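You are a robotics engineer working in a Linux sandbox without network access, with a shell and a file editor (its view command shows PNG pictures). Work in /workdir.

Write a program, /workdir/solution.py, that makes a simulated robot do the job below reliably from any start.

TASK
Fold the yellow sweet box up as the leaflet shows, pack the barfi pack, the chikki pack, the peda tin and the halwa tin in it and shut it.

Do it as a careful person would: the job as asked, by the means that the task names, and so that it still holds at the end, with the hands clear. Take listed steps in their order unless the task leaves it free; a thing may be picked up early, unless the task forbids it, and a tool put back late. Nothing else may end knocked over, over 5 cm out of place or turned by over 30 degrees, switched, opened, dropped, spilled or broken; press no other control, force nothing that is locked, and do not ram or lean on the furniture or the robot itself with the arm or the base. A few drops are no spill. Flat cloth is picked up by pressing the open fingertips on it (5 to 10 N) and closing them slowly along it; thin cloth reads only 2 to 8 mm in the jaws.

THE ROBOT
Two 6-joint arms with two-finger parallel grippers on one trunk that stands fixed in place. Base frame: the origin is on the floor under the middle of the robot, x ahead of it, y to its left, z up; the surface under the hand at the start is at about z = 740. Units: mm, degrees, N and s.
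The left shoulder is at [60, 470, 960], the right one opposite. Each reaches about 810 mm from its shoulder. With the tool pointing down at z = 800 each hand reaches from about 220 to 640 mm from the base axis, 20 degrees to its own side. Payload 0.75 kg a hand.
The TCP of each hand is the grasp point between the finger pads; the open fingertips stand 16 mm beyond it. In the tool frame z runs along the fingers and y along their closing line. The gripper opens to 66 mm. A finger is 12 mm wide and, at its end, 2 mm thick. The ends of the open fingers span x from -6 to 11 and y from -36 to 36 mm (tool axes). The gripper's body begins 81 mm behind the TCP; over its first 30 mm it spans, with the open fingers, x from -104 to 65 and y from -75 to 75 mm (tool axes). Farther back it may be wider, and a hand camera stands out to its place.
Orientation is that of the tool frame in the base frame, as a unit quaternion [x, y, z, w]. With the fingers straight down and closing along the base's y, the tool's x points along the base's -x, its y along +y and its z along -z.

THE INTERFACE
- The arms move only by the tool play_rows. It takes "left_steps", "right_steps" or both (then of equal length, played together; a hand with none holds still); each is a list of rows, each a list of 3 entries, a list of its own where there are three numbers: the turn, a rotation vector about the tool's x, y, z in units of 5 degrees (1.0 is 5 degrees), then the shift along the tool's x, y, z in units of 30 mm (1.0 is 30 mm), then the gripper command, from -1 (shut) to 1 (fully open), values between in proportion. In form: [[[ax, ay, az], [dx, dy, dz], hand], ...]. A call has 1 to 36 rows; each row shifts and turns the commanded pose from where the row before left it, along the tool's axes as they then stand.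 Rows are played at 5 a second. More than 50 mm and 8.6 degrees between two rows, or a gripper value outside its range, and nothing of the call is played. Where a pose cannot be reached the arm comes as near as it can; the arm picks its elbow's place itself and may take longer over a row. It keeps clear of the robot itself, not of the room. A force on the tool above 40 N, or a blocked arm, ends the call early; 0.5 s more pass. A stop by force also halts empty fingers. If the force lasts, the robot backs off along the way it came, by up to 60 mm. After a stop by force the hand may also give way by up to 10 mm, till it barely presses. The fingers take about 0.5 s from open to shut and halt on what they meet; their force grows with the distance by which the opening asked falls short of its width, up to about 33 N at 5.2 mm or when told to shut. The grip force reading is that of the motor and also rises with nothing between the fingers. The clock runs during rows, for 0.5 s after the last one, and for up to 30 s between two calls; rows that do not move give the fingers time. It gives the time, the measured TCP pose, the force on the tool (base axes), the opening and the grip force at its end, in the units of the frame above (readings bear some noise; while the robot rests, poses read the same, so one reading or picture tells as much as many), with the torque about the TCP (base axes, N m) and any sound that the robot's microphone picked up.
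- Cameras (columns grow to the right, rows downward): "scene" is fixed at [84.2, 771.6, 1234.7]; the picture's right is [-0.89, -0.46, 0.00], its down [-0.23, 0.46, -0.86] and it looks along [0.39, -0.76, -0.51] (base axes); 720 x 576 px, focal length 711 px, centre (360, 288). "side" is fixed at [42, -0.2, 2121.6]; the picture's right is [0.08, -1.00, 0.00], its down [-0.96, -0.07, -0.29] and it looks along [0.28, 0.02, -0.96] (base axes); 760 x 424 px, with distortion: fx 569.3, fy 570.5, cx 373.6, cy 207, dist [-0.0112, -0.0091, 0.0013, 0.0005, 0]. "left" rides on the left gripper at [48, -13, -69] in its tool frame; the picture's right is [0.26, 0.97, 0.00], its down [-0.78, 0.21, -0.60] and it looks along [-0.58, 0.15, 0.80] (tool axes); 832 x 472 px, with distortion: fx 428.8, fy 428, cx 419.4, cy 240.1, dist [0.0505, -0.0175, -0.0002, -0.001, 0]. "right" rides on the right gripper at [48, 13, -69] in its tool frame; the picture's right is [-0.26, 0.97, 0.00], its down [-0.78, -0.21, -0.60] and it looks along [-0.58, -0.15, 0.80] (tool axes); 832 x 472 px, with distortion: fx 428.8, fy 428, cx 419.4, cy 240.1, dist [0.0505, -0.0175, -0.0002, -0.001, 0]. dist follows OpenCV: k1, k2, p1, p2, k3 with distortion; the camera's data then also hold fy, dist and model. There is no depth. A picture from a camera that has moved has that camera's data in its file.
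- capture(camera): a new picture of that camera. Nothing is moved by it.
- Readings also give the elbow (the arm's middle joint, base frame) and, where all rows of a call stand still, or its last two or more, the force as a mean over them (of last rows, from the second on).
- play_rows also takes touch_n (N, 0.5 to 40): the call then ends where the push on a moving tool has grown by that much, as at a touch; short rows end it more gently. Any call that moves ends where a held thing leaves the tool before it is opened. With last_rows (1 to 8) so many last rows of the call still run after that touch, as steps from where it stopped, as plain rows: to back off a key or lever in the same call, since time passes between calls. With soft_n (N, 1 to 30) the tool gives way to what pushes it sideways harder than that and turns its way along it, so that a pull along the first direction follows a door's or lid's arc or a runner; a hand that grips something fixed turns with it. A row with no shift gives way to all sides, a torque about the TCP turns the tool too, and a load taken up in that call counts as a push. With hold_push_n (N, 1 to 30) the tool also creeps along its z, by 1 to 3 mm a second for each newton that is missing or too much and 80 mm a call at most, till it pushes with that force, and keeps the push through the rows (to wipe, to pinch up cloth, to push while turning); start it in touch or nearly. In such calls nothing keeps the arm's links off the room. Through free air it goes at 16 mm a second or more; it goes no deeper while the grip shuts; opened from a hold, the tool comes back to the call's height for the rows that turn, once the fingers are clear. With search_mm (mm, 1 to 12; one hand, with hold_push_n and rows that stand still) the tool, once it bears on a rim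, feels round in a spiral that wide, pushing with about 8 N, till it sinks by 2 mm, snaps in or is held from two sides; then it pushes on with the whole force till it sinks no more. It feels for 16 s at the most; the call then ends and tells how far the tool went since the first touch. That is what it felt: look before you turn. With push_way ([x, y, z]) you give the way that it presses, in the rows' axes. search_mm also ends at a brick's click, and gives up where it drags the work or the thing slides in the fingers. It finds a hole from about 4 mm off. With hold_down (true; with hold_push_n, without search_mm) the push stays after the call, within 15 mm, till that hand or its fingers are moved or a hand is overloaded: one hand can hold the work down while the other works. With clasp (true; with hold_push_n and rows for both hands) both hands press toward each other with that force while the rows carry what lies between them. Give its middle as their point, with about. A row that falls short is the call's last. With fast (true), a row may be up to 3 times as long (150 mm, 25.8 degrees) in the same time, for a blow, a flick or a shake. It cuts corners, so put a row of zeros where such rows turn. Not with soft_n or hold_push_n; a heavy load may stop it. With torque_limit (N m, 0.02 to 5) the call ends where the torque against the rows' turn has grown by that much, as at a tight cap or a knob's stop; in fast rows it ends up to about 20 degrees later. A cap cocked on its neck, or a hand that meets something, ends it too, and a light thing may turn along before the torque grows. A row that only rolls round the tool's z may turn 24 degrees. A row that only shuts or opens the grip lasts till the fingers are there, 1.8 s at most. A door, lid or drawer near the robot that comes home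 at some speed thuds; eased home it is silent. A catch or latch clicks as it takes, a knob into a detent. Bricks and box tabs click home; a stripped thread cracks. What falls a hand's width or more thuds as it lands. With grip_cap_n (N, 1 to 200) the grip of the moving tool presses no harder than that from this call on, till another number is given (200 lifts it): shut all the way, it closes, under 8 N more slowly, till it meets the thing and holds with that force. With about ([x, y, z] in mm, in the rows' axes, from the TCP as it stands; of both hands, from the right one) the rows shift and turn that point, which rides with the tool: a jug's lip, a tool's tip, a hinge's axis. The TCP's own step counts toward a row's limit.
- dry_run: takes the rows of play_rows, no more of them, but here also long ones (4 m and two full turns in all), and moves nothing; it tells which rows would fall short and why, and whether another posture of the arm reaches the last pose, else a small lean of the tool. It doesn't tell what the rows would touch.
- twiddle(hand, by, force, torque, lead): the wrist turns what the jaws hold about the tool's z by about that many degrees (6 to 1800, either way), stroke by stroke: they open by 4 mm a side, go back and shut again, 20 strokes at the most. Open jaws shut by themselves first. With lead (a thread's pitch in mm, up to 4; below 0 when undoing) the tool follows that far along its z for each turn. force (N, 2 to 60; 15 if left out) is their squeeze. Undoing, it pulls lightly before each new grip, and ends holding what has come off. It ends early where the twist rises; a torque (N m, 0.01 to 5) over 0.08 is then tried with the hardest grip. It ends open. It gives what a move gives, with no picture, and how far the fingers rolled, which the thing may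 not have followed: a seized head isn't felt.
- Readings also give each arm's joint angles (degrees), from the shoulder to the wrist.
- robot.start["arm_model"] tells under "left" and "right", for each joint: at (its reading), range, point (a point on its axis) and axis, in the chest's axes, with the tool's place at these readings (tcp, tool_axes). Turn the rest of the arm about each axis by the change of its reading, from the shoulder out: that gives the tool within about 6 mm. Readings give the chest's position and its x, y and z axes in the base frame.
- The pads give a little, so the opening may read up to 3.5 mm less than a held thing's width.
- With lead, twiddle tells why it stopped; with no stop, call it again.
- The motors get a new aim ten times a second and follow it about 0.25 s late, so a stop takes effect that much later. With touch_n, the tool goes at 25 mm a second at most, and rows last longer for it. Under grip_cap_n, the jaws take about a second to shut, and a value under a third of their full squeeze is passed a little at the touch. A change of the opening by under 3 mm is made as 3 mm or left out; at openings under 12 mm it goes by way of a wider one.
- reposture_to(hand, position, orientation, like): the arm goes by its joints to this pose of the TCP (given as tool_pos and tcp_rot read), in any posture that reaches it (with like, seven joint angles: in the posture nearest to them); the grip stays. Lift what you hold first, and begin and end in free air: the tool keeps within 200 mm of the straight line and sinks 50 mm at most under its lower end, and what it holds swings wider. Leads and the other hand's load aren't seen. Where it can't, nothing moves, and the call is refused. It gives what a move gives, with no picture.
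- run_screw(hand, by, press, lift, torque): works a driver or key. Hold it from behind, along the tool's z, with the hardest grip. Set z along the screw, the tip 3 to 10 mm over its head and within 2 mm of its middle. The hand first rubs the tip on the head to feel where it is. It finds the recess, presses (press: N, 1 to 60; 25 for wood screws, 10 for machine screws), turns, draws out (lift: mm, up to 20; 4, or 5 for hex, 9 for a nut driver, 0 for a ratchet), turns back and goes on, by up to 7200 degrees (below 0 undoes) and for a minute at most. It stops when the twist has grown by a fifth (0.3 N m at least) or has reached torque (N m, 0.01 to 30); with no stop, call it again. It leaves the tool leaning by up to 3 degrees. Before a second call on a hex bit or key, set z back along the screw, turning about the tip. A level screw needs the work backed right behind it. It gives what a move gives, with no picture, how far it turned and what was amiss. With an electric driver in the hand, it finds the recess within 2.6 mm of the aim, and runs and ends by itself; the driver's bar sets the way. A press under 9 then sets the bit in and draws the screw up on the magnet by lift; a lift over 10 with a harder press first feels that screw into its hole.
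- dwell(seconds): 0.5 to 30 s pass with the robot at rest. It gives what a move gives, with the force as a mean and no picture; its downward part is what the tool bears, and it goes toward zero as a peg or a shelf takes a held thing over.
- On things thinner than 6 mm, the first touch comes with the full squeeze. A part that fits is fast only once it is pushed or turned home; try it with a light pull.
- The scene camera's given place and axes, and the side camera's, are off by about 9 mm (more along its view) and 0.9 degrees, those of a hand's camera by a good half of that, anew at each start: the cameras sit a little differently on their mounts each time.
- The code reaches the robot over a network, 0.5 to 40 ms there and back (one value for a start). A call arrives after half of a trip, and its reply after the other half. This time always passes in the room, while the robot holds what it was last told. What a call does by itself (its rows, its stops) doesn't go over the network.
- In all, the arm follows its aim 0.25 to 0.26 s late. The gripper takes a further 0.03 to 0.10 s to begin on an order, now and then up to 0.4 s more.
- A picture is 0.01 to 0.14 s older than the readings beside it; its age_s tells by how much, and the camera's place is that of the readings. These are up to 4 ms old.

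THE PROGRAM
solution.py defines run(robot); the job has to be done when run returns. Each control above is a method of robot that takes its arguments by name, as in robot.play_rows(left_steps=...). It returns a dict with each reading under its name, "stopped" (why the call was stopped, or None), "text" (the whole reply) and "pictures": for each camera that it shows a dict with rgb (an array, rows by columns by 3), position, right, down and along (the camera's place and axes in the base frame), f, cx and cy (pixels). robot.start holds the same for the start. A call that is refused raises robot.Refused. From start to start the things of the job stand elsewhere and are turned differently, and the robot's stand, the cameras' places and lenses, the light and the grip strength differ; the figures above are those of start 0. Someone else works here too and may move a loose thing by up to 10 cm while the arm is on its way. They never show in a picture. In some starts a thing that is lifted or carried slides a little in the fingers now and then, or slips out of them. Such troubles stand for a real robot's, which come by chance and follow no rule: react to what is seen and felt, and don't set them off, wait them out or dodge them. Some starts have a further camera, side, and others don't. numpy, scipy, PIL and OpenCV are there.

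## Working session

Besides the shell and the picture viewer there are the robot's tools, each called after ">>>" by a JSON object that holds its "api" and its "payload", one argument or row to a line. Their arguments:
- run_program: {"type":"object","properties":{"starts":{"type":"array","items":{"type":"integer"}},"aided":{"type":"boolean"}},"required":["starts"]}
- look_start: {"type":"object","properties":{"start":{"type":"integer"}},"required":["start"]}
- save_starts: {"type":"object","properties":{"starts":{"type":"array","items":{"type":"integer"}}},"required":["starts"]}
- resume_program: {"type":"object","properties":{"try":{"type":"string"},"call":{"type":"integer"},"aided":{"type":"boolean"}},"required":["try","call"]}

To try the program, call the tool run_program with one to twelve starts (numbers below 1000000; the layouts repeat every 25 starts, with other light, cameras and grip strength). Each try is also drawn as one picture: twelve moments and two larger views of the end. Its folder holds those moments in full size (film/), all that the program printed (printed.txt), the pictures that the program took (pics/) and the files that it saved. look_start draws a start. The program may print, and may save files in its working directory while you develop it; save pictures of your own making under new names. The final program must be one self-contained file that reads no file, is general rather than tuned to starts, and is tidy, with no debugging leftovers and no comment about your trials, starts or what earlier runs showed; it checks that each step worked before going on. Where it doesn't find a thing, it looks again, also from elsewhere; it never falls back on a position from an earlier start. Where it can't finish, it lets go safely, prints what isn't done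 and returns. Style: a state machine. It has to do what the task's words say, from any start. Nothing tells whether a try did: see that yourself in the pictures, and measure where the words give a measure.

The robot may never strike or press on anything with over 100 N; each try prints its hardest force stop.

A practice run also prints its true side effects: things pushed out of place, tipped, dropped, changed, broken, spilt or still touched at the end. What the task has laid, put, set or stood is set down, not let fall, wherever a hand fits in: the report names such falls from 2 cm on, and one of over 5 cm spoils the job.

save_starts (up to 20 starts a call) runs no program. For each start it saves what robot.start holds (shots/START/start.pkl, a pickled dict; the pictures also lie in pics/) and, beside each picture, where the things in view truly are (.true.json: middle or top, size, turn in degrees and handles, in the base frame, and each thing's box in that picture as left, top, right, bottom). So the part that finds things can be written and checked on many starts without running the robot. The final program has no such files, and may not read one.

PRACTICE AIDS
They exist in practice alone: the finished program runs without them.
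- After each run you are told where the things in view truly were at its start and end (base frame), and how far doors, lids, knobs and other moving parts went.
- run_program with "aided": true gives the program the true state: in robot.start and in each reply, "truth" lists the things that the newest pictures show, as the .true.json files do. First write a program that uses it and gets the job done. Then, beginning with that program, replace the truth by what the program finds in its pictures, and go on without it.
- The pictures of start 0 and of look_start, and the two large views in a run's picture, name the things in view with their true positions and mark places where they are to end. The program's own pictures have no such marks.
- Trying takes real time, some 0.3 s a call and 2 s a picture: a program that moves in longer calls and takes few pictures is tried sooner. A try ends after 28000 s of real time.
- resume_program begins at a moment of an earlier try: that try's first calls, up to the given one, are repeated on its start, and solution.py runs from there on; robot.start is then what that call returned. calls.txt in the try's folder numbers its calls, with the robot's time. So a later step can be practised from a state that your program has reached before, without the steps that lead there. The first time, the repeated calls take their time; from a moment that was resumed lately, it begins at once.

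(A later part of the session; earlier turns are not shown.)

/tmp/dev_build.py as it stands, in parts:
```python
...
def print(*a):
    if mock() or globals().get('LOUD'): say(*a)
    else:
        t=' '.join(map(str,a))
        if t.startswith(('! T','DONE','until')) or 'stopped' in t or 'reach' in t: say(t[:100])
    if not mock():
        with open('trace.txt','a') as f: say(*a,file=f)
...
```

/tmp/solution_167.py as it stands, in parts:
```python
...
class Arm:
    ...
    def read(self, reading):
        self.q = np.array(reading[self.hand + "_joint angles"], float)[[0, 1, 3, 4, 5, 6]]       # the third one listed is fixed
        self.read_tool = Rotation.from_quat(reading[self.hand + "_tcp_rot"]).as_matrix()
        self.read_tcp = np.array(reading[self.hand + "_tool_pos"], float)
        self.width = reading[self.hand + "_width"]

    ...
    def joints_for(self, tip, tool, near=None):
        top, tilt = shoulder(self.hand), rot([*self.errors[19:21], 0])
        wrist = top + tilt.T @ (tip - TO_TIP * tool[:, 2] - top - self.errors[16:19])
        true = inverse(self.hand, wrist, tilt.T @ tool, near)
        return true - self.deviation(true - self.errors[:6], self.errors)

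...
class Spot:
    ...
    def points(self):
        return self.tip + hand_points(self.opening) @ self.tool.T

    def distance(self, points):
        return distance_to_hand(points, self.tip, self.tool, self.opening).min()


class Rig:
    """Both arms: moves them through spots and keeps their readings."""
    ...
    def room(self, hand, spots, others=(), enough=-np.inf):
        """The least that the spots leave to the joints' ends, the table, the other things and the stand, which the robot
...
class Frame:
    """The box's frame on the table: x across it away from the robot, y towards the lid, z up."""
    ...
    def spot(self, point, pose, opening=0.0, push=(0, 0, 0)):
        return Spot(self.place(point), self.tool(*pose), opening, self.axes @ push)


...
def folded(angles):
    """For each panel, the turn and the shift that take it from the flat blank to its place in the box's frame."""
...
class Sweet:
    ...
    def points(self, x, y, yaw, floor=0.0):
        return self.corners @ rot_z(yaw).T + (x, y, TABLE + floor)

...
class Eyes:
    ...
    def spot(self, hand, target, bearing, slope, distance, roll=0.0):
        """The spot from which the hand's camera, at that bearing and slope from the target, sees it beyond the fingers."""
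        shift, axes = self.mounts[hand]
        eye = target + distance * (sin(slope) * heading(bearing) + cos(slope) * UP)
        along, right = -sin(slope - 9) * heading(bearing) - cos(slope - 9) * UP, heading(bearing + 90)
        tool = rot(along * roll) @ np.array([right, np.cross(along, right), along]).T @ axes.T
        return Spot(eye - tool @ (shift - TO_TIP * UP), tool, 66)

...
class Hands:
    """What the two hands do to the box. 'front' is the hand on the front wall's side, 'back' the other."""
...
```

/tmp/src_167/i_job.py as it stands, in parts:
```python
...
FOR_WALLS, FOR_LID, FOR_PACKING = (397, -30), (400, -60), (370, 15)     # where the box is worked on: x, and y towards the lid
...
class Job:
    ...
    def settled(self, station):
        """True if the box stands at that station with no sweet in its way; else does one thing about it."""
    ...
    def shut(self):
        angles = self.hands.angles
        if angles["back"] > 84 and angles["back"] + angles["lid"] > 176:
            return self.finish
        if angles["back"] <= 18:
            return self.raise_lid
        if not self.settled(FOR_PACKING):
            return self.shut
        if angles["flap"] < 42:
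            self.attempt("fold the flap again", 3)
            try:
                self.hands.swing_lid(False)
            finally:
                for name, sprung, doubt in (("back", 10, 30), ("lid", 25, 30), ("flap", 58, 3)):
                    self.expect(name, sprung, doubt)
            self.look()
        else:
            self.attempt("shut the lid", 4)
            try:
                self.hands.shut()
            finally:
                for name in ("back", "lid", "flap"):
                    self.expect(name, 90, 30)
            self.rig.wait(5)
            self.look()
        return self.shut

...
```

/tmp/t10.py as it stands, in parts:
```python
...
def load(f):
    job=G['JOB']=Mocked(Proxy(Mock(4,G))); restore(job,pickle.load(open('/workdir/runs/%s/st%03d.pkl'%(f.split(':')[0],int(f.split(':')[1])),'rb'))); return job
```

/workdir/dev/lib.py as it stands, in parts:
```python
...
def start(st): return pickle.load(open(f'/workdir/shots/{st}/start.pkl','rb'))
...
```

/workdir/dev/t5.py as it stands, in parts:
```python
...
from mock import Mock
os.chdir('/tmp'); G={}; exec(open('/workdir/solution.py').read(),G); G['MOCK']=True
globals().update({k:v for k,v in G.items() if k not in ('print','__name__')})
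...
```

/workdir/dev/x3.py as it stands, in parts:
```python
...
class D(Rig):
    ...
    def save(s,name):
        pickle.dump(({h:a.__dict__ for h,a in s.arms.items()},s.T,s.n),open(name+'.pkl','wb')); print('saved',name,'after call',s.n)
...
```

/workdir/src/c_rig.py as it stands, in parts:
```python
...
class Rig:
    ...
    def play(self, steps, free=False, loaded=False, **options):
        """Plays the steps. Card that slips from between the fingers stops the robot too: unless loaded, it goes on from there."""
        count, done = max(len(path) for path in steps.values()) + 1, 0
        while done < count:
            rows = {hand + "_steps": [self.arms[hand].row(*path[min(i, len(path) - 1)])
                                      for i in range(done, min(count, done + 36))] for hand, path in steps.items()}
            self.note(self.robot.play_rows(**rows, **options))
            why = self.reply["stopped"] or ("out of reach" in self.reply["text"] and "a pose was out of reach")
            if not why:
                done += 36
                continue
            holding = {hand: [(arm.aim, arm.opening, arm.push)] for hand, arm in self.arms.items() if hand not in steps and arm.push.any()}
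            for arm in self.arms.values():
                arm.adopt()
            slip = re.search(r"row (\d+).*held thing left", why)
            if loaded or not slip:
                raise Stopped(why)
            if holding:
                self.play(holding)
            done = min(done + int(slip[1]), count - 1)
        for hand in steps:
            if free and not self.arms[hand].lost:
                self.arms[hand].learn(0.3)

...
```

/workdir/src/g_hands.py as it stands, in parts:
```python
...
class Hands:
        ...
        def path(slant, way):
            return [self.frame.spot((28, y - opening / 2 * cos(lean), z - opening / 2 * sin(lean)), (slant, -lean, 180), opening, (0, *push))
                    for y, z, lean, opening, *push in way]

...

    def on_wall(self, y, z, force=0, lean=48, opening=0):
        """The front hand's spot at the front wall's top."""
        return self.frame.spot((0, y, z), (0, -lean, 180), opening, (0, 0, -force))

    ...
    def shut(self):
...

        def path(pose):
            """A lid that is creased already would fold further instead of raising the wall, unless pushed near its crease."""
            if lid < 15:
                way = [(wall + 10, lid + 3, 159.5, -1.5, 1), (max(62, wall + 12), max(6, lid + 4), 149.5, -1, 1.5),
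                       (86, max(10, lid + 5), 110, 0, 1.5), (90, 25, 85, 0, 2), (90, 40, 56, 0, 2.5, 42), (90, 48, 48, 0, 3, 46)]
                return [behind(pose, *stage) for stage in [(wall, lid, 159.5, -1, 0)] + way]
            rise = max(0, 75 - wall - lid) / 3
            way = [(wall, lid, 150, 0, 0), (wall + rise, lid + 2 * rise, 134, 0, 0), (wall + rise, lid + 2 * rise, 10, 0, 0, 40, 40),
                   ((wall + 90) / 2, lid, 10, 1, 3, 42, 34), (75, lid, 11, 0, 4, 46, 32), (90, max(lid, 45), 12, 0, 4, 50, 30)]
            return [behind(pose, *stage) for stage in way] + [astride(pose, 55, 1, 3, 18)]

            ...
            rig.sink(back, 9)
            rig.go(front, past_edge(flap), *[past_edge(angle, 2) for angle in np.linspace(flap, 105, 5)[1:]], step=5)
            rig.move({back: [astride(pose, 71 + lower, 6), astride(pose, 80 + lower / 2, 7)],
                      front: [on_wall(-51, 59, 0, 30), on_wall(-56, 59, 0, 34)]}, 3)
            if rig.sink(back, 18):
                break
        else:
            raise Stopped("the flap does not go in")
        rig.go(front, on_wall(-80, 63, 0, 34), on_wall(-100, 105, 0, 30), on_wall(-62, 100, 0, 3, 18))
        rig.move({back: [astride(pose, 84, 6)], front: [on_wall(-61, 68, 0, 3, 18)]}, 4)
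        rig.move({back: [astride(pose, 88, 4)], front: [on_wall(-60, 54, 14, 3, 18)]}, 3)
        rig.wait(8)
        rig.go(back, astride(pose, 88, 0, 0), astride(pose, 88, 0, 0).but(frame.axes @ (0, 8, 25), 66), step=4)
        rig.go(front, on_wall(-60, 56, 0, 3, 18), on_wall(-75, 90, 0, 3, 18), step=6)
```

```bash
cd /workdir && ls runs | sed 's/_.*//' | uniq | tail -30 | tr '\n' ' '; for r in $(grep -l "shut.shut" runs/16[0-6]*/log.txt runs/15[0-9]*/log.txt 2>/dev/null | tail -12); do echo $r; grep -A1 "shut.shut" $r | tail -12 | cut -c1-130; done | head -120
```

```text
140 141 142 143 144 145 146 147 148 149 150 151 152 153 154 155 156 157 158 159 160 161 162 163 164 165 166 167 168 169 runs/166_start307/log.txt
      l e[ 1.1  2.8 -1.5] r e[ 3.2 -6.8 -4. ]
561 play shut.shut l F[-2  5  5] w51 g1 r F[-6 -9 -1] w18 g0
      r e[-2.2  1.   1.7]
562 play <module>.shut.shut l F[-6  6  5] w51 g0 r F[1 1 2] w18 g0
      l e[-0.9  3.2 -4.2] r e[-0.5  1.7  1.4]
563 play <module>.shut.shut l F[-5  7  4] w51 g0 r F[ 2  2 22] w19 g2
      l e[-0.7  3.  -2.2] r e[-3.6 -2.1 -1.1]
564 dwel shut.shut.wait l F[-3  4  4] w51 g0 r F[ 1  0 21] w18 g0
565 play shut.shut l F[ 6 -7 -5] w64 g0 r F[ 0  0 22] w18 g1
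      l e[ 1.2  0.4 -0.9]
566 play shut.shut l F[ 5 -6 -4] w64 g0 r F[ 7 10 -3] w18 g0
      r e[-0.3  0.7  0.8]
runs/166_start310/log.txt
      l e[ 1.3  1.7 -0.5] r e[-0.3 -5.5 -6.5]
632 play shut.shut l F[-2  3  4] w51 g1 r F[-6 -9  0] w18 g0
      r e[-0.5 -0.7  1.6]
633 play <module>.shut.shut l F[-5  6  4] w51 g1 r F[2 0 2] w18 g0
      l e[-1.2  3.9 -4.2] r e[-0.6 -0.7  0.4]
634 play <module>.shut.shut l F[-6  6  2] w51 g0 r F[ 1  1 25] w18 g2
      l e[-1.5  2.9 -1.5] r e[-2.9 -3.4  0.6]
635 dwel shut.shut.wait l F[-2  3  1] w51 g0 r F[ 0 -1 24] w18 g1
636 play shut.shut l F[ 6 -6 -5] w66 g0 r F[ 0 -1 23] w18 g1
      l e[0.8 1.2 0.2]
637 play shut.shut l F[ 5 -4 -4] w66 g0 r F[ 7  9 -3] w18 g0
      r e[-3.2  1.  -2.4]
runs/166_start314/log.txt
      l e[ 3.3  0.2 -1.1] r e[ 3.1 -6.  -7.3]
618 play shut.shut l F[-4  4  4] w53 g0 r F[-5 -8  0] w18 g0
      r e[2.1 0.2 2.7]
619 play <module>.shut.shut l F[-5  5  4] w50 g1 r F[0 1 4] w18 g0
      l e[ 0.6  2.8 -4.7] r e[ 3.3 -0.2  1.5]
620 play <module>.shut.shut l F[-6  7  4] w50 g0 r F[-2 -2 24] w18 g2
      l e[ 0.9  2.4 -3.7] r e[ 0.6 -2.9  1.8]
621 dwel shut.shut.wait l F[-3  4  3] w50 g0 r F[-5 -7 22] w18 g1
622 play shut.shut l F[ 6 -7 -4] w66 g0 r F[-5 -6 22] w18 g1
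      l e[ 0.2 -0.9 -4.2]
623 play shut.shut l F[ 6 -6 -4] w66 g0 r F[ 7  8 -3] w18 g0
      r e[ 0.8 -1.4 -2.9]
runs/166_start319/log.txt
      r e[1.4 1.6 0.2] l e[ 1.8 -4.5 -4.2]
586 play shut.shut l F[-5  8 -1] w18 g0 r F[-1 -3  6] w51 g1
      l e[-0.7  0.7  1.3]
587 play <module>.shut.shut l F[-1  1  2] w18 g0 r F[-4 -5  5] w51 g1
      r e[ 0.5  2.2 -1.5] l e[ 0.4  0.6 -0.4]
588 play <module>.shut.shut l F[ 2 -2 23] w18 g2 r F[-6 -6  3] w51 g0
      r e[-2.8  1.6 -2.5] l e[-1.3 -1.8 -0.9]
589 dwel shut.shut.wait l F[ 1 -1 23] w18 g0 r F[-2 -4  2] w51 g0
590 play shut.shut l F[ 0  0 23] w18 g1 r F[ 7  6 -5] w64 g0
      r e[-0.7  0.4 -1.2]
591 play shut.shut l F[ 6 -9 -3] w18 g0 r F[ 4  5 -4] w64 g0
      l e[-1.2  0.7 -0.7]
runs/150_start122/log.txt
576 play shut.shut l F[1 0 3] w18 g0 r F[-5 -4  4] w52 g1
      r e[-1.1  1.  -3.8] l e[ 2.6 -0.1  1.7]
--
578 play shut.shut l F[ 2 -2 26] w18 g2 r F[-5 -6  3] w51 g0
      r e[-0.8  2.6 -3.1] l e[ 0.9 -2.1  1.4]
--
580 dwel shut.shut.wait l F[-5  6 24] w18 g2 r F[-4 -4  3] w51 g0
581 play shut.shut l F[-5  6 23] w18 g1 r F[ 6  5 -5] w66 g0
      r e[-1.9  0.4 -2.5]
--
583 play shut.shut l F[ 7 -8 -4] w18 g0 r F[ 5  5 -3] w66 g0
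      l e[ 0.5  0.4 -1.2]
runs/151_start122/log.txt
      r e[-0.8 -2.3  0.3] l e[ 3.1 -4.9 -5.5]
532 play shut.shut l F[-7  8  0] w18 g0 r F[-2 -4  6] w51 g0
      l e[1.  0.4 0.4]
533 play <module>.shut.shut l F[-1  1  3] w18 g0 r F[-4 -4  4] w51 g1
      r e[-1.6  0.4 -1.8] l e[ 2.2 -0.3 -1.3]
534 play <module>.shut.shut l F[-5  7 24] w18 g2 r F[-5 -5  2] w51 g0
      r e[-3.3 -0.8 -1.8] l e[ 1.4 -2.8  1.2]
535 dwel shut.shut.wait l F[-4  5 24] w18 g1 r F[-3 -3  2] w51 g0
536 play shut.shut l F[-4  5 25] w18 g2 r F[ 5  6 -5] w66 g0
      r e[ 0.5 -2.1  1.2]
537 play shut.shut l F[ 7 -9 -3] w18 g0 r F[ 5  6 -5] w66 g0
      l e[ 0.  1. -2.]
runs/151_start126/log.txt
      r e[ 0.5  3.6 -1.6]
614 play shut.shut l F[-6  8  0] w18 g0 r F[2 2 6] w52 g1
      l e[ 1.  -0.2  2. ]
615 play <module>.shut.shut l F[ 2 -1  3] w18 g0 r F[-5 -6  4] w51 g0
      r e[-3.2  3.7 -5.9] l e[ 0.2 -0.2  0.2]
616 play <module>.shut.shut l F[-3  4 24] w19 g2 r F[-4 -6  2] w51 g0
      r e[-2.3  0.7 -3.8] l e[-2.3 -2.4  1.4]
617 dwel shut.shut.wait l F[-3  3 25] w18 g1 r F[-3 -4  1] w51 g0
618 play shut.shut l F[-2  3 24] w18 g1 r F[ 6  8 -4] w64 g0
      r e[-1.4  1.5 -2.2]
619 play shut.shut l F[ 7 -9 -3] w18 g0 r F[ 6  6 -5] w64 g0
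      l e[-2.1  0.3 -1.7]
runs/151_start127/log.txt
      l e[ 0.9  2.  -2. ] r e[ 1.7 -6.1 -7. ]
531 play shut.shut l F[-3  4  5] w53 g1 r F[-7 -8  1] w18 g0
      r e[-0.7  0.4  0.7]
532 play <module>.shut.shut l F[-4  4  4] w51 g0 r F[1 1 3] w18 g0
      l e[ 0.   3.  -4.2] r e[ 0.8 -0.3  1.3]
533 play <module>.shut.shut l F[-5  6  2] w51 g0 r F[ 1  1 25] w19 g2
      l e[-0.   1.2 -2.1] r e[-1.4 -2.2  0.6]
534 dwel shut.shut.wait l F[-1  3  4] w51 g0 r F[-1 -2 24] w18 g2
535 play shut.shut l F[ 6 -5 -5] w64 g0 r F[-1 -2 24] w18 g1
      l e[ 0.5  0.2 -1.3]
536 play shut.shut l F[ 5 -6 -4] w64 g0 r F[ 7  9 -4] w18 g0
      r e[ 0.1  0.5 -2.4]
runs/151_start138/log.txt
      r e[ 0.   3.9 -1.3]
521 play shut.shut l F[-7  9  0] w18 g0 r F[3 1 8] w52 g3
      l e[-1.3 -0.3 -0.8]
522 play <module>.shut.shut l F[ 1 -1  3] w18 g0 r F[-6 -6  4] w51 g0
      r e[-3.   3.2 -5.1] l e[-0.4 -0.8  0.5]
523 play <module>.shut.shut l F[-5  7 25] w18 g1 r F[-6 -7  3] w51 g0
      r e[-1.9  1.7 -2.2] l e[-3.3 -3.7  0.3]
524 dwel shut.shut.wait l F[-4  6 25] w19 g1 r F[-4 -4  2] w51 g0
525 play shut.shut l F[-4  6 24] w19 g2 r F[ 5  7 -5] w66 g0
      r e[-1.3 -0.6  1.1]
526 play shut.shut l F[ 8 -9 -3] w18 g0 r F[ 5  6 -4] w66 g0
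      l e[-4.2  1.1 -3.5]
runs/151_start142/log.txt
      r e[0.3 2.7 0.4] l e[ 2.7 -4.9 -3.8]
624 play shut.shut l F[-5  7  0] w18 g0 r F[-2 -2  4] w53 g0
```

```bash
cd /workdir && python3 - <<'E'
from PIL import Image, ImageDraw
import glob,os
r='runs/169_start507/pics/'
sc=sorted(int(os.path.basename(f).split('_')[0]) for f in glob.glob(r+'*_scene.png'))[-5:]
W,H=400,230
o=Image.new('RGB',(W*3,H*len(sc)))
for j,s in enumerate(sc):
    for i,n in enumerate((s-2,s-1,s)):
        f=glob.glob(r+'%03d_*.png'%n)
        if not f: continue
        im=Image.open(f[0]).convert('RGB')
        if i==2: im=im.crop((100,150,720,506))
        im=im.resize((W,H)); ImageDraw.Draw(im).text((3,3),str(n),fill='white')
        o.paste(im,(W*i,H*j))
o.save('v/a.png')
E
sed -n 585,677p runs/169_start507/calls.txt | sed 's/play_rows/p/; s/ s / /' | tr '\n' ';'
```

```text
585 1458.7 p;586 1460.0 p;587 1461.6 p;588 1463.1 p;589 1468.0 p;590 1470.0 p;591 1477.7 p;592 1481.1 p;593 1483.8 p;594 1485.1 p;595 1489.3 p;596 1490.2 p;597 1493.5 p;598 1495.3 p;599 1496.2 p;600 1499.2 p;601 1501.7 p;602 1503.5 p;603 1506.2 p;604 1507.8 p;605 1514.5 p;606 1515.3 reposture_to;607 1517.8 p;608 1519.6 p;609 1523.7 p;610 1524.5 reposture_to;611 1529.0 p;612 1529.0 capture;613 1529.1 capture;614 1529.2 capture;615 1533.1 p;616 1534.4 p;617 1535.7 p;618 1537.3 p;619 1542.2 p;620 1543.8 p;621 1544.6 p;622 1546.7 p;623 1551.9 p;624 1552.6 reposture_to;625 1554.9 p;626 1556.7 p;627 1560.8 p;628 1561.5 reposture_to;629 1566.1 p;630 1566.1 capture;631 1566.2 capture;632 1566.2 capture;633 1567.7 p;634 1573.9 p;635 1576.6 p;636 1579.5 p;637 1580.7 p;638 1584.2 p;639 1586.8 p;640 1593.3 p;641 1593.4 capture;642 1593.4 capture;643 1593.5 capture;644 1594.9 p;645 1598.0 p;646 1600.4 p;647 1601.7 p;648 1603.4 p;649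 1604.6 p;650 1607.7 p;651 1609.4 p;652 1617.2 p;653 1618.1 p;654 1620.9 p;655 1622.4 p;656 1626.5 p;657 1627.5 p;658 1630.8 p;659 1632.5 p;660 1635.5 p;661 1638.1 p;662 1639.8 p;663 1648.4 dwell;664 1650.7 p;665 1653.2 p;666 1658.7 dwell;667 1660.1 p;668 1661.6 p;669 1665.5 p;670 1665.6 capture;671 1665.6 capture;672 1665.7 capture;673 1666.9 p;674 1666.9 capture;675 1667.0 capture;676 1667.0 capture;677 1671.9 p;
```

View /workdir/v/a.png

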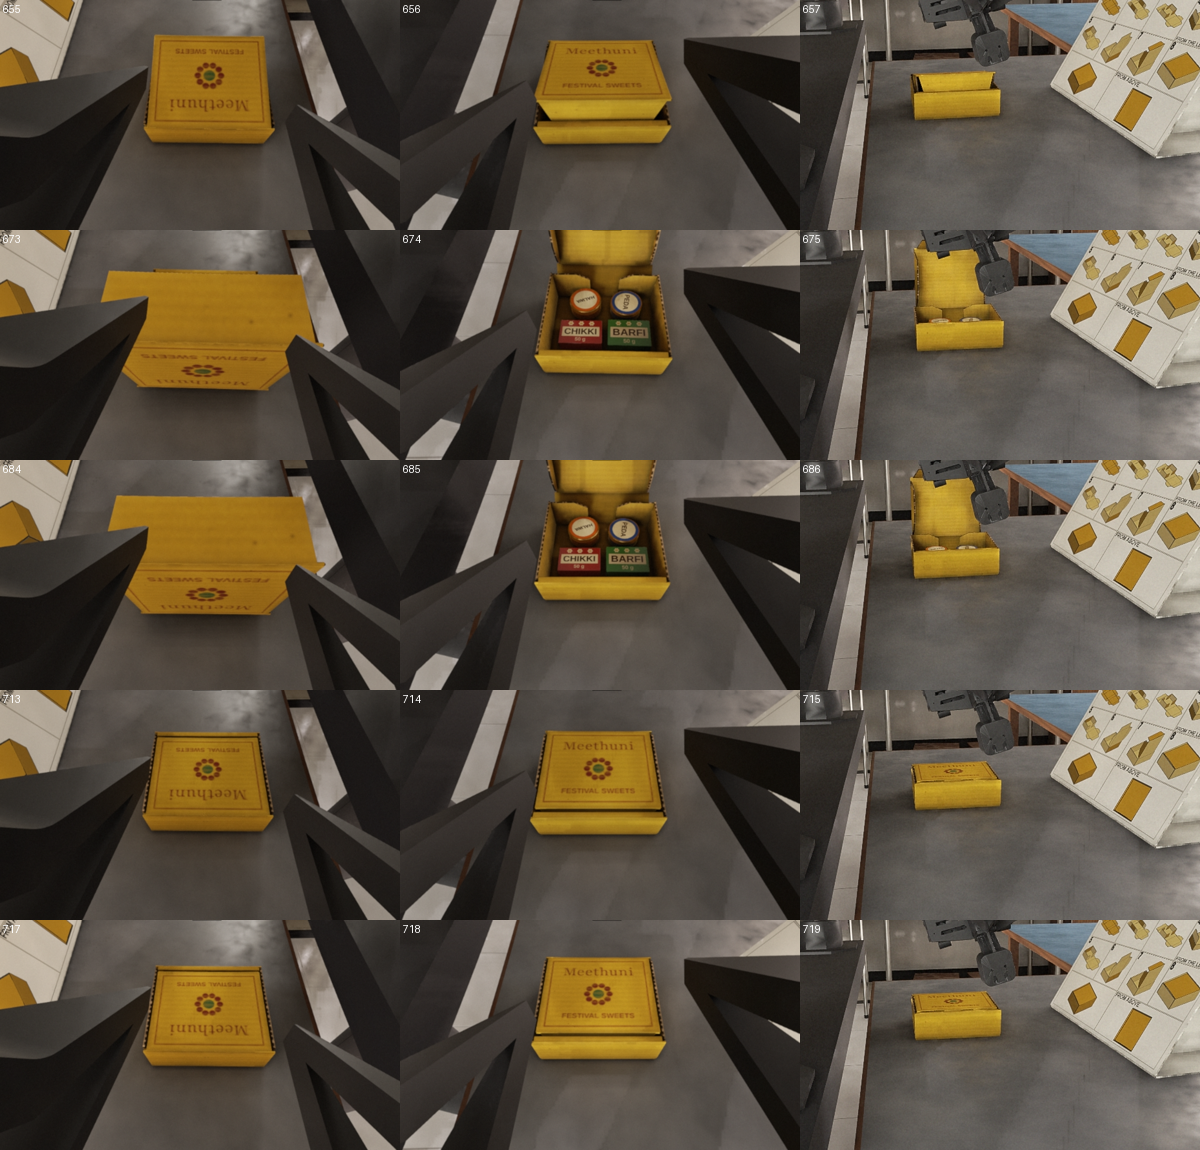

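```bash
cd /workdir && cat > /tmp/acr.py <<'E'
import pickle,glob,numpy as np
G={}; exec(open('/tmp/solution_167.py').read(),G); globals().update(G)
class R: start=pickle.load(open(sorted(glob.glob('shots/*/start.pkl'))[0],'rb'))
rig=Rig(R)
for ls in (1,-1):
  for dx,dy,yaw in ((0,0,0),(10,-12,4),(-10,12,-4)):
    frame=Frame(370+dx,(15+dy)*ls,yaw,ls); H=Hands(rig,frame)
    def on_lid(wall,lid,radius):
        turn,shift=folded({"back":wall,"lid":lid})["lid"]; return turn@(0,122.6+radius,0)+shift
    def astride(pose,lid,radius=45):
        top,rear=on_lid(90,lid,radius),np.array([0,73.1,36])
        lean=np.degrees(np.arctan2(top[2]-rear[2],rear[1]-top[1]))
        return frame.spot((top+rear)/2,(pose[0],lean,pose[1]),np.linalg.norm(top-rear))
    for facing in (180,150,140,130,210,220,230):
        sp=[frame.spot((0,y,z),(0,-3,facing),18) for y,z in ((-62,100),(-61,68),(-60,54))]
        out=[]
        for pose in ((0,180),(0,0),(10,180),(20,180),(-10,180)):
            d=min(min(s.distance(astride(pose,l).points()),astride(pose,l).distance(s.points())) for s,l in zip(sp,(81,84,88)))
            out.append('%.0f'%d)
        print(ls,(dx,dy,yaw),facing,'room %.0f'%rig.room(H.front,sp),rig.arms[H.front].joints_for(sp[2].tip,sp[2].tool).round(),out)
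E
python3 /tmp/acr.py; for r in runs/166_start3*; do grep -H "== shut" $r/trace.txt; done
```

```text
1 (0, 0, 0) 180 room 44 [53. 43. 73.  2. 62. 52.] ['7', '7', '7', '8', '7']
1 (0, 0, 0) 150 room 44 [53. 43. 73.  2. 62. 82.] ['7', '7', '6', '7', '8']
1 (0, 0, 0) 140 room 44 [53. 43. 73.  2. 62. 92.] ['9', '11', '10', '10', '18']
1 (0, 0, 0) 130 room 44 [ 53.  43.  73.   2.  62. 102.] ['13', '13', '15', '14', '13']
1 (0, 0, 0) 210 room 44 [53. 43. 73.  2. 62. 22.] ['4', '4', '7', '12', '3']
1 (0, 0, 0) 220 room 44 [53. 43. 73.  2. 62. 12.] ['5', '7', '6', '-1', '8']
1 (0, 0, 0) 230 room 44 [53. 43. 73.  2. 62.  2.] ['3', '7', '-4', '-11', '10']
1 (10, -12, 4) 180 room 44 [51. 43. 73.  2. 62. 46.] ['7', '7', '7', '8', '7']
1 (10, -12, 4) 150 room 44 [51. 43. 73.  2. 62. 76.] ['7', '7', '6', '7', '8']
1 (10, -12, 4) 140 room 44 [51. 43. 73.  2. 62. 86.] ['9', '11', '10', '10', '18']
1 (10, -12, 4) 130 room 44 [51. 43. 73.  2. 62. 96.] ['13', '13', '15', '14', '13']
1 (10, -12, 4) 210 room 44 [51. 43. 73.  2. 62. 16.] ['4', '4', '7', '12', '3']
1 (10, -12, 4) 220 room 44 [51. 43. 73.  2. 62.  6.] ['5', '7', '6', '-1', '8']
1 (10, -12, 4) 230 room 44 [51. 43. 73.  2. 62. -4.] ['3', '7', '-4', '-11', '10']
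1 (-10, 12, -4) 180 room 43 [55. 43. 73.  2. 62. 58.] ['7', '7', '7', '8', '7']
1 (-10, 12, -4) 150 room 43 [55. 43. 73.  2. 62. 88.] ['7', '7', '6', '7', '8']
1 (-10, 12, -4) 140 room 43 [55. 43. 73.  2. 62. 98.] ['9', '11', '10', '10', '18']
1 (-10, 12, -4) 130 room 43 [ 55.  43.  73.   2.  62. 108.] ['13', '13', '15', '14', '13']
1 (-10, 12, -4) 210 room 43 [55. 43. 73.  2. 62. 28.] ['4', '4', '7', '12', '3']
1 (-10, 12, -4) 220 room 43 [55. 43. 73.  2. 62. 18.] ['5', '7', '6', '-1', '8']
1 (-10, 12, -4) 230 room 43 [55. 43. 73.  2. 62.  8.] ['3', '7', '-4', '-11', '10']
-1 (0, 0, 0) 180 room 44 [53. 43. 73.  2. 62. 52.] ['7', '7', '7', '8', '7']
-1 (0, 0, 0) 150 room 44 [53. 43. 73.  2. 62. 82.] ['7', '7', '6', '7', '8']
-1 (0, 0, 0) 140 room 44 [53. 43. 73.  2. 62. 92.] ['9', '11', '10', '10', '18']
-1 (0, 0, 0) 130 room 44 [ 53.  43.  73.   2.  62. 102.] ['13', '13', '15', '14', '13']
-1 (0, 0, 0) 210 room 44 [53. 43. 73.  2. 62. 22.] ['4', '4', '7', '12', '3']
-1 (0, 0, 0) 220 room 44 [53. 43. 73.  2. 62. 12.] ['5', '7', '6', '-1', '8']
-1 (0, 0, 0) 230 room 44 [53. 43. 73.  2. 62.  2.] ['3', '7', '-4', '-11', '10']
-1 (10, -12, 4) 180 room 46 [52. 41. 76.  2. 61. 55.] ['7', '7', '7', '8', '7']
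-1 (10, -12, 4) 150 room 46 [52. 41. 76.  2. 61. 85.] ['7', '7', '6', '7', '8']
-1 (10, -12, 4) 140 room 46 [52. 41. 76.  2. 61. 95.] ['9', '11', '10', '10', '18']
-1 (10, -12, 4) 130 room 46 [ 52.  41.  76.   2.  61. 105.] ['13', '13', '15', '14', '13']
-1 (10, -12, 4) 210 room 46 [52. 41. 76.  2. 61. 25.] ['4', '4', '7', '12', '3']
-1 (10, -12, 4) 220 room 46 [52. 41. 76.  2. 61. 15.] ['5', '7', '6', '-1', '8']
-1 (10, -12, 4) 230 room 46 [52. 41. 76.  2. 61.  5.] ['3', '7', '-4', '-11', '10']
-1 (-10, 12, -4) 180 room 41 [54. 44. 71.  2. 63. 49.] ['7', '7', '7', '8', '7']
-1 (-10, 12, -4) 150 room 41 [54. 44. 71.  2. 63. 79.] ['7', '7', '6', '7', '8']
-1 (-10, 12, -4) 140 room 41 [54. 44. 71.  2. 63. 89.] ['9', '11', '10', '10', '18']
-1 (-10, 12, -4) 130 room 41 [54. 44. 71.  2. 63. 99.] ['13', '13', '15', '14', '13']
-1 (-10, 12, -4) 210 room 41 [54. 44. 71.  2. 63. 19.] ['4', '4', '7', '12', '3']
-1 (-10, 12, -4) 220 room 41 [54. 44. 71.  2. 63.  9.] ['5', '7', '6', '-1', '8']
-1 (-10, 12, -4) 230 room 41 [54. 44. 71.  2. 63. -1.] ['3', '7', '-4', '-11', '10']
runs/166_start301/trace.txt:516 == shut t=1301
runs/166_start307/trace.txt:545 == shut t=1357
runs/166_start310/trace.txt:616 == shut t=1530
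runs/166_start314/trace.txt:602 == shut t=1489
runs/166_start319/trace.txt:570 == shut t=1441
```

```bash
cd /workdir && python3 - <<'E'
p='src/g_hands.py'; s=open(p).read()
def rep(a,b):
    global s
    assert s.count(a)==1,a
    s=s.replace(a,b)
rep('''    def on_wall(self, y, z, force=0, lean=48, opening=0):
        """The front hand's spot at the front wall's top."""
        return self.frame.spot((0, y, z), (0, -lean, 180), opening, (0, 0, -force))''',
'''    def on_wall(self, y, z, force=0, lean=48):
        """The front hand's spot at the front wall's top."""
        return self.frame.spot((0, y, z), (0, -lean, 180), 0, (0, 0, -force))''')
rep('''        def path(pose):
            """A lid that''','''        def flush(y, z, force=0):
            """One fingertip on the front wall and one on the lid, both askew so that neither can wedge in the slit between these."""
            return frame.spot((0, y, z), (0, -3, 130), 22, (0, 0, -force))

        def path(pose):
            """A lid that''')
rep('on_wall(-62, 100, 0, 3, 18)','flush(-62, 100)')
rep('on_wall(-61, 68, 0, 3, 18)','flush(-61, 68)')
rep('on_wall(-60, 54, 14, 3, 18)','flush(-60, 54, 14)')
rep('on_wall(-60, 56, 0, 3, 18), on_wall(-75, 90, 0, 3, 18)','flush(-60, 56), flush(-75, 90)')
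open(p,'w').write(s)
p='src/i_job.py'; s=open(p).read()
rep('''        if not self.settled(FOR_PACKING):
            return self.shut
''','''        if angles["back"] + angles["lid"] < 145 and not self.settled(FOR_PACKING):     # a lower lid covers the wall to slide it by
            return self.shut
''')
open(p,'w').write(s)
E
grep -n "on_wall(" src/g_hands.py | cut -c1-170
sh dev/mk.sh "RESUME='166_start307:545'; LOUD=1" && python3 - <<'E'
s=open('/workdir/solution.py').read()
s=s.replace("return frame.spot((0, y, z), (0, -3, 130), 22, (0, 0, -force))","return frame.spot((0, y + 8, z), (0, -3, 130), 22, (0, 0, -force))")
open('/workdir/solution.py','w').write(s)
E
ls runs/166_start307/st54*; sed -n 545p runs/166_start307/calls.txt
```

```text
330:    def on_wall(self, y, z, force=0, lean=48):
336:        self.approach(self.front, self.on_wall(-125, 66))
337:        self.rig.go(self.front, self.on_wall(-66, 62), free=True)
338:        self.rig.go(self.front, self.on_wall(-61, 55), self.on_wall(-61, 54.5, 10), step=5)
421:        rig.go(front, on_wall(-66, 60), on_wall(-115, 66), past_edge(flap, 0, 30))
430:                      front: [on_wall(-51, 59, 0, 30), on_wall(-56, 59, 0, 34)]}, 3)
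435:        rig.go(front, on_wall(-80, 63, 0, 34), on_wall(-100, 105, 0, 30), flush(-62, 100))
runs/166_start307/st542.pkl
runs/166_start307/st545.pkl
545 1357.4 s capture
```

>>> {"api": "resume_program", "payload": {
  "try": "166_start307",
  "call": 545,
  "aided": true
}}

```text
start 307: the program ran to its end; ended at 1441 s after 33 calls; force stops 0; side effects: none; picture: runs/170_start307/film.png
truly, at the start (base frame, mm): yellow sweet box middle [424.0, -110.0, 741.0], turned 0.0 degrees; barfi pack middle [273.0, -371.0, 751.0], turned 83.0 degrees; yellow sweet box inside top [424.0, -109.0, 743.0], turned 0.0 degrees; chikki pack middle [479.0, -457.0, 750.0], turned -19.0 degrees; peda tin middle [383.0, 248.0, 751.0], turned -97.0 degrees; halwa tin middle [255.0, 262.0, 751.0], turned -158.0 degrees; yellow sweet box left lid wing middle [329.0, 83.0, 741.0], turned to 0.0 degrees (shut 90.0, open 0.0); yellow sweet box lid middle [425.0, 79.0, 741.0], turned to 0.0 degrees (shut 90.0, open 0.0); yellow sweet box left back ear middle [318.0, -13.0, 741.0], turned to 0.0 degrees (shut 90.0, open 0.0); yellow sweet box back wall middle [425.0, -13.0, 741.0], turned to -0.0 degrees (shut 90.0, open 0.0); yellow sweet box lid flap middle [426.0, 166.0, 741.0], turned to 0.0 degrees (shut 90.0, open 0.0); yellow sweet box right lid wing middle [521.0, 81.0, 741.0], turned to 0.0 degrees (shut 90.0, open 0.0); yellow sweet box left side middle [317.0, -110.0, 741.0], turned to -0.0 degrees (shut 90.0, open 0.0); yellow sweet box inner wall middle [423.0, -265.0, 741.0], turned to -0.0 degrees (shut 90.0, open 0.0); yellow sweet box wall top middle [423.0, -237.0, 741.0], turned to -0.0 degrees (shut 90.0, open 0.0); yellow sweet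 box right back ear middle [532.0, -14.0, 741.0], turned to 0.0 degrees (shut 90.0, open 0.0)
truly, at the end (base frame, mm): yellow sweet box middle [376.0, 5.0, 741.0], turned 1.0 degrees; barfi pack middle [413.0, -8.0, 754.0], turned 0.0 degrees; yellow sweet box inside top [376.0, 7.0, 743.0], turned 1.0 degrees; chikki pack middle [341.0, -13.0, 753.0], turned 1.0 degrees; peda tin middle [412.0, 40.0, 754.0], turned -97.0 degrees; halwa tin middle [348.0, 44.0, 754.0], turned -156.0 degrees; yellow sweet box wall top middle [376.0, -63.0, 793.0], turned to 88.7 degrees (shut 90.0, open 0.0); yellow sweet box back wall middle [375.0, 78.0, 767.0], turned to 87.7 degrees (shut 90.0, open 0.0); yellow sweet box right back ear middle [428.0, 74.0, 767.0], turned to 89.5 degrees (shut 90.0, open 0.0); yellow sweet box left back ear middle [322.0, 73.0, 767.0], turned to 89.5 degrees (shut 90.0, open 0.0); yellow sweet box front wall middle [376.0, -66.0, 767.0], turned to 89.4 degrees (shut 90.0, open 0.0); yellow sweet box inner wall middle [376.0, -59.0, 767.0], turned to 90.5 degrees (shut 90.0, open 0.0); yellow sweet box right front ear middle [429.0, -62.0, 767.0], turned to 89.6 degrees (shut 90.0, open 0.0); yellow sweet box left front ear middle [324.0, -63.0, 767.0], turned to 89.6 degrees (shut 90.0, open 0.0); yellow sweet box lid flap middle [376.0, -55.0, 765.0], turned to 84.6 degrees (shut 90.0, open 0.0); yellow sweet box lid middle [376.0, 13.0, 789.0], turned to 95.1 degrees (shut 90.0, open 0.0)
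truly, parts that move: yellow sweet box left lid wing turns from 90 (shut) to 0 (open) degrees: 0 at the start, 0 to 161.3 on the way, 91.2 at the end; yellow sweet box lid turns from 90 (shut) to 0 (open) degrees: 0 at the start, -1.1 to 95.2 on the way, 95.1 at the end; yellow sweet box left back ear turns from 90 (shut) to 0 (open) degrees: 0 at the start, -69.8 to 167 on the way, 89.5 at the end; yellow sweet box back wall turns from 90 (shut) to 0 (open) degrees: -0 at the start, -0.5 to 90.6 on the way, 87.7 at the end; yellow sweet box lid flap turns from 90 (shut) to 0 (open) degrees: 0 at the start, 0 to 110.9 on the way, 84.6 at the end; yellow sweet box right lid wing turns from 90 (shut) to 0 (open) degrees: 0 at the start, 0 to 172 on the way, 98.3 at the end; yellow sweet box left side turns from 90 (shut) to 0 (open) degrees: -0 at the start, -0 to 158.2 on the way, 89.3 at the end; yellow sweet box inner wall turns from 90 (shut) to 0 (open) degrees: -0 at the start, -0 to 132.8 on the way, 90.5 at the end
545 == shut t=1357
  !call 563 hands 5 table 98 margin 36 x 299 leaflet 193 work shut shut
  !call 565 hands 5 table 101 margin 38 x 299 leaflet 194 work shut shut
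573 look 0.91 [373 4 1] e-3.5,-0.8,-0.0 fr=90(89) to=90(89) in=90(90) ba=88(88) li=93(95) fl=67(85) fs=93(89) ffe=88(90) fbe=69(90) fw=99(98) ns=93(89) nfe=88(90) nbe=116(90) nw=91(91)
573 == finish t=1435
577 look 0.92 [373 4 1] e-3.3,-0.8,-0.1 to=98(89) fbe=86(90)
DONE 578 t=1441 {'bring the box to its place of work': 3, 'prise up the far side': 2}
```

```bash
cd /workdir && cat src/*.py > solution.py && python3 -m py_compile solution.py && cp solution.py /tmp/solution_171.py && diff /tmp/solution_167.py solution.py
```

```text
1235c1235
<     def on_wall(self, y, z, force=0, lean=48, opening=0):
---
>     def on_wall(self, y, z, force=0, lean=48):
1237c1237
<         return self.frame.spot((0, y, z), (0, -lean, 180), opening, (0, 0, -force))
---
>         return self.frame.spot((0, y, z), (0, -lean, 180), 0, (0, 0, -force))
1305a1306,1309
>         def flush(y, z, force=0):
>             """One fingertip on the front wall and one on the lid, both askew so that neither can wedge in the slit between these."""
>             return frame.spot((0, y, z), (0, -3, 130), 22, (0, 0, -force))
> 
1336,1338c1340,1342
<         rig.go(front, on_wall(-80, 63, 0, 34), on_wall(-100, 105, 0, 30), on_wall(-62, 100, 0, 3, 18))
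<         rig.move({back: [astride(pose, 84, 6)], front: [on_wall(-61, 68, 0, 3, 18)]}, 4)
<         rig.move({back: [astride(pose, 88, 4)], front: [on_wall(-60, 54, 14, 3, 18)]}, 3)
---
>         rig.go(front, on_wall(-80, 63, 0, 34), on_wall(-100, 105, 0, 30), flush(-62, 100))
>         rig.move({back: [astride(pose, 84, 6)], front: [flush(-61, 68)]}, 4)
>         rig.move({back: [astride(pose, 88, 4)], front: [flush(-60, 54, 14)]}, 3)
1341c1345
<         rig.go(front, on_wall(-60, 56, 0, 3, 18), on_wall(-75, 90, 0, 3, 18), step=6)
---
>         rig.go(front, flush(-60, 56), flush(-75, 90), step=6)
1903c1907
<         if not self.settled(FOR_PACKING):
---
>         if angles["back"] + angles["lid"] < 145 and not self.settled(FOR_PACKING):     # a lower lid covers the wall to slide it by
```

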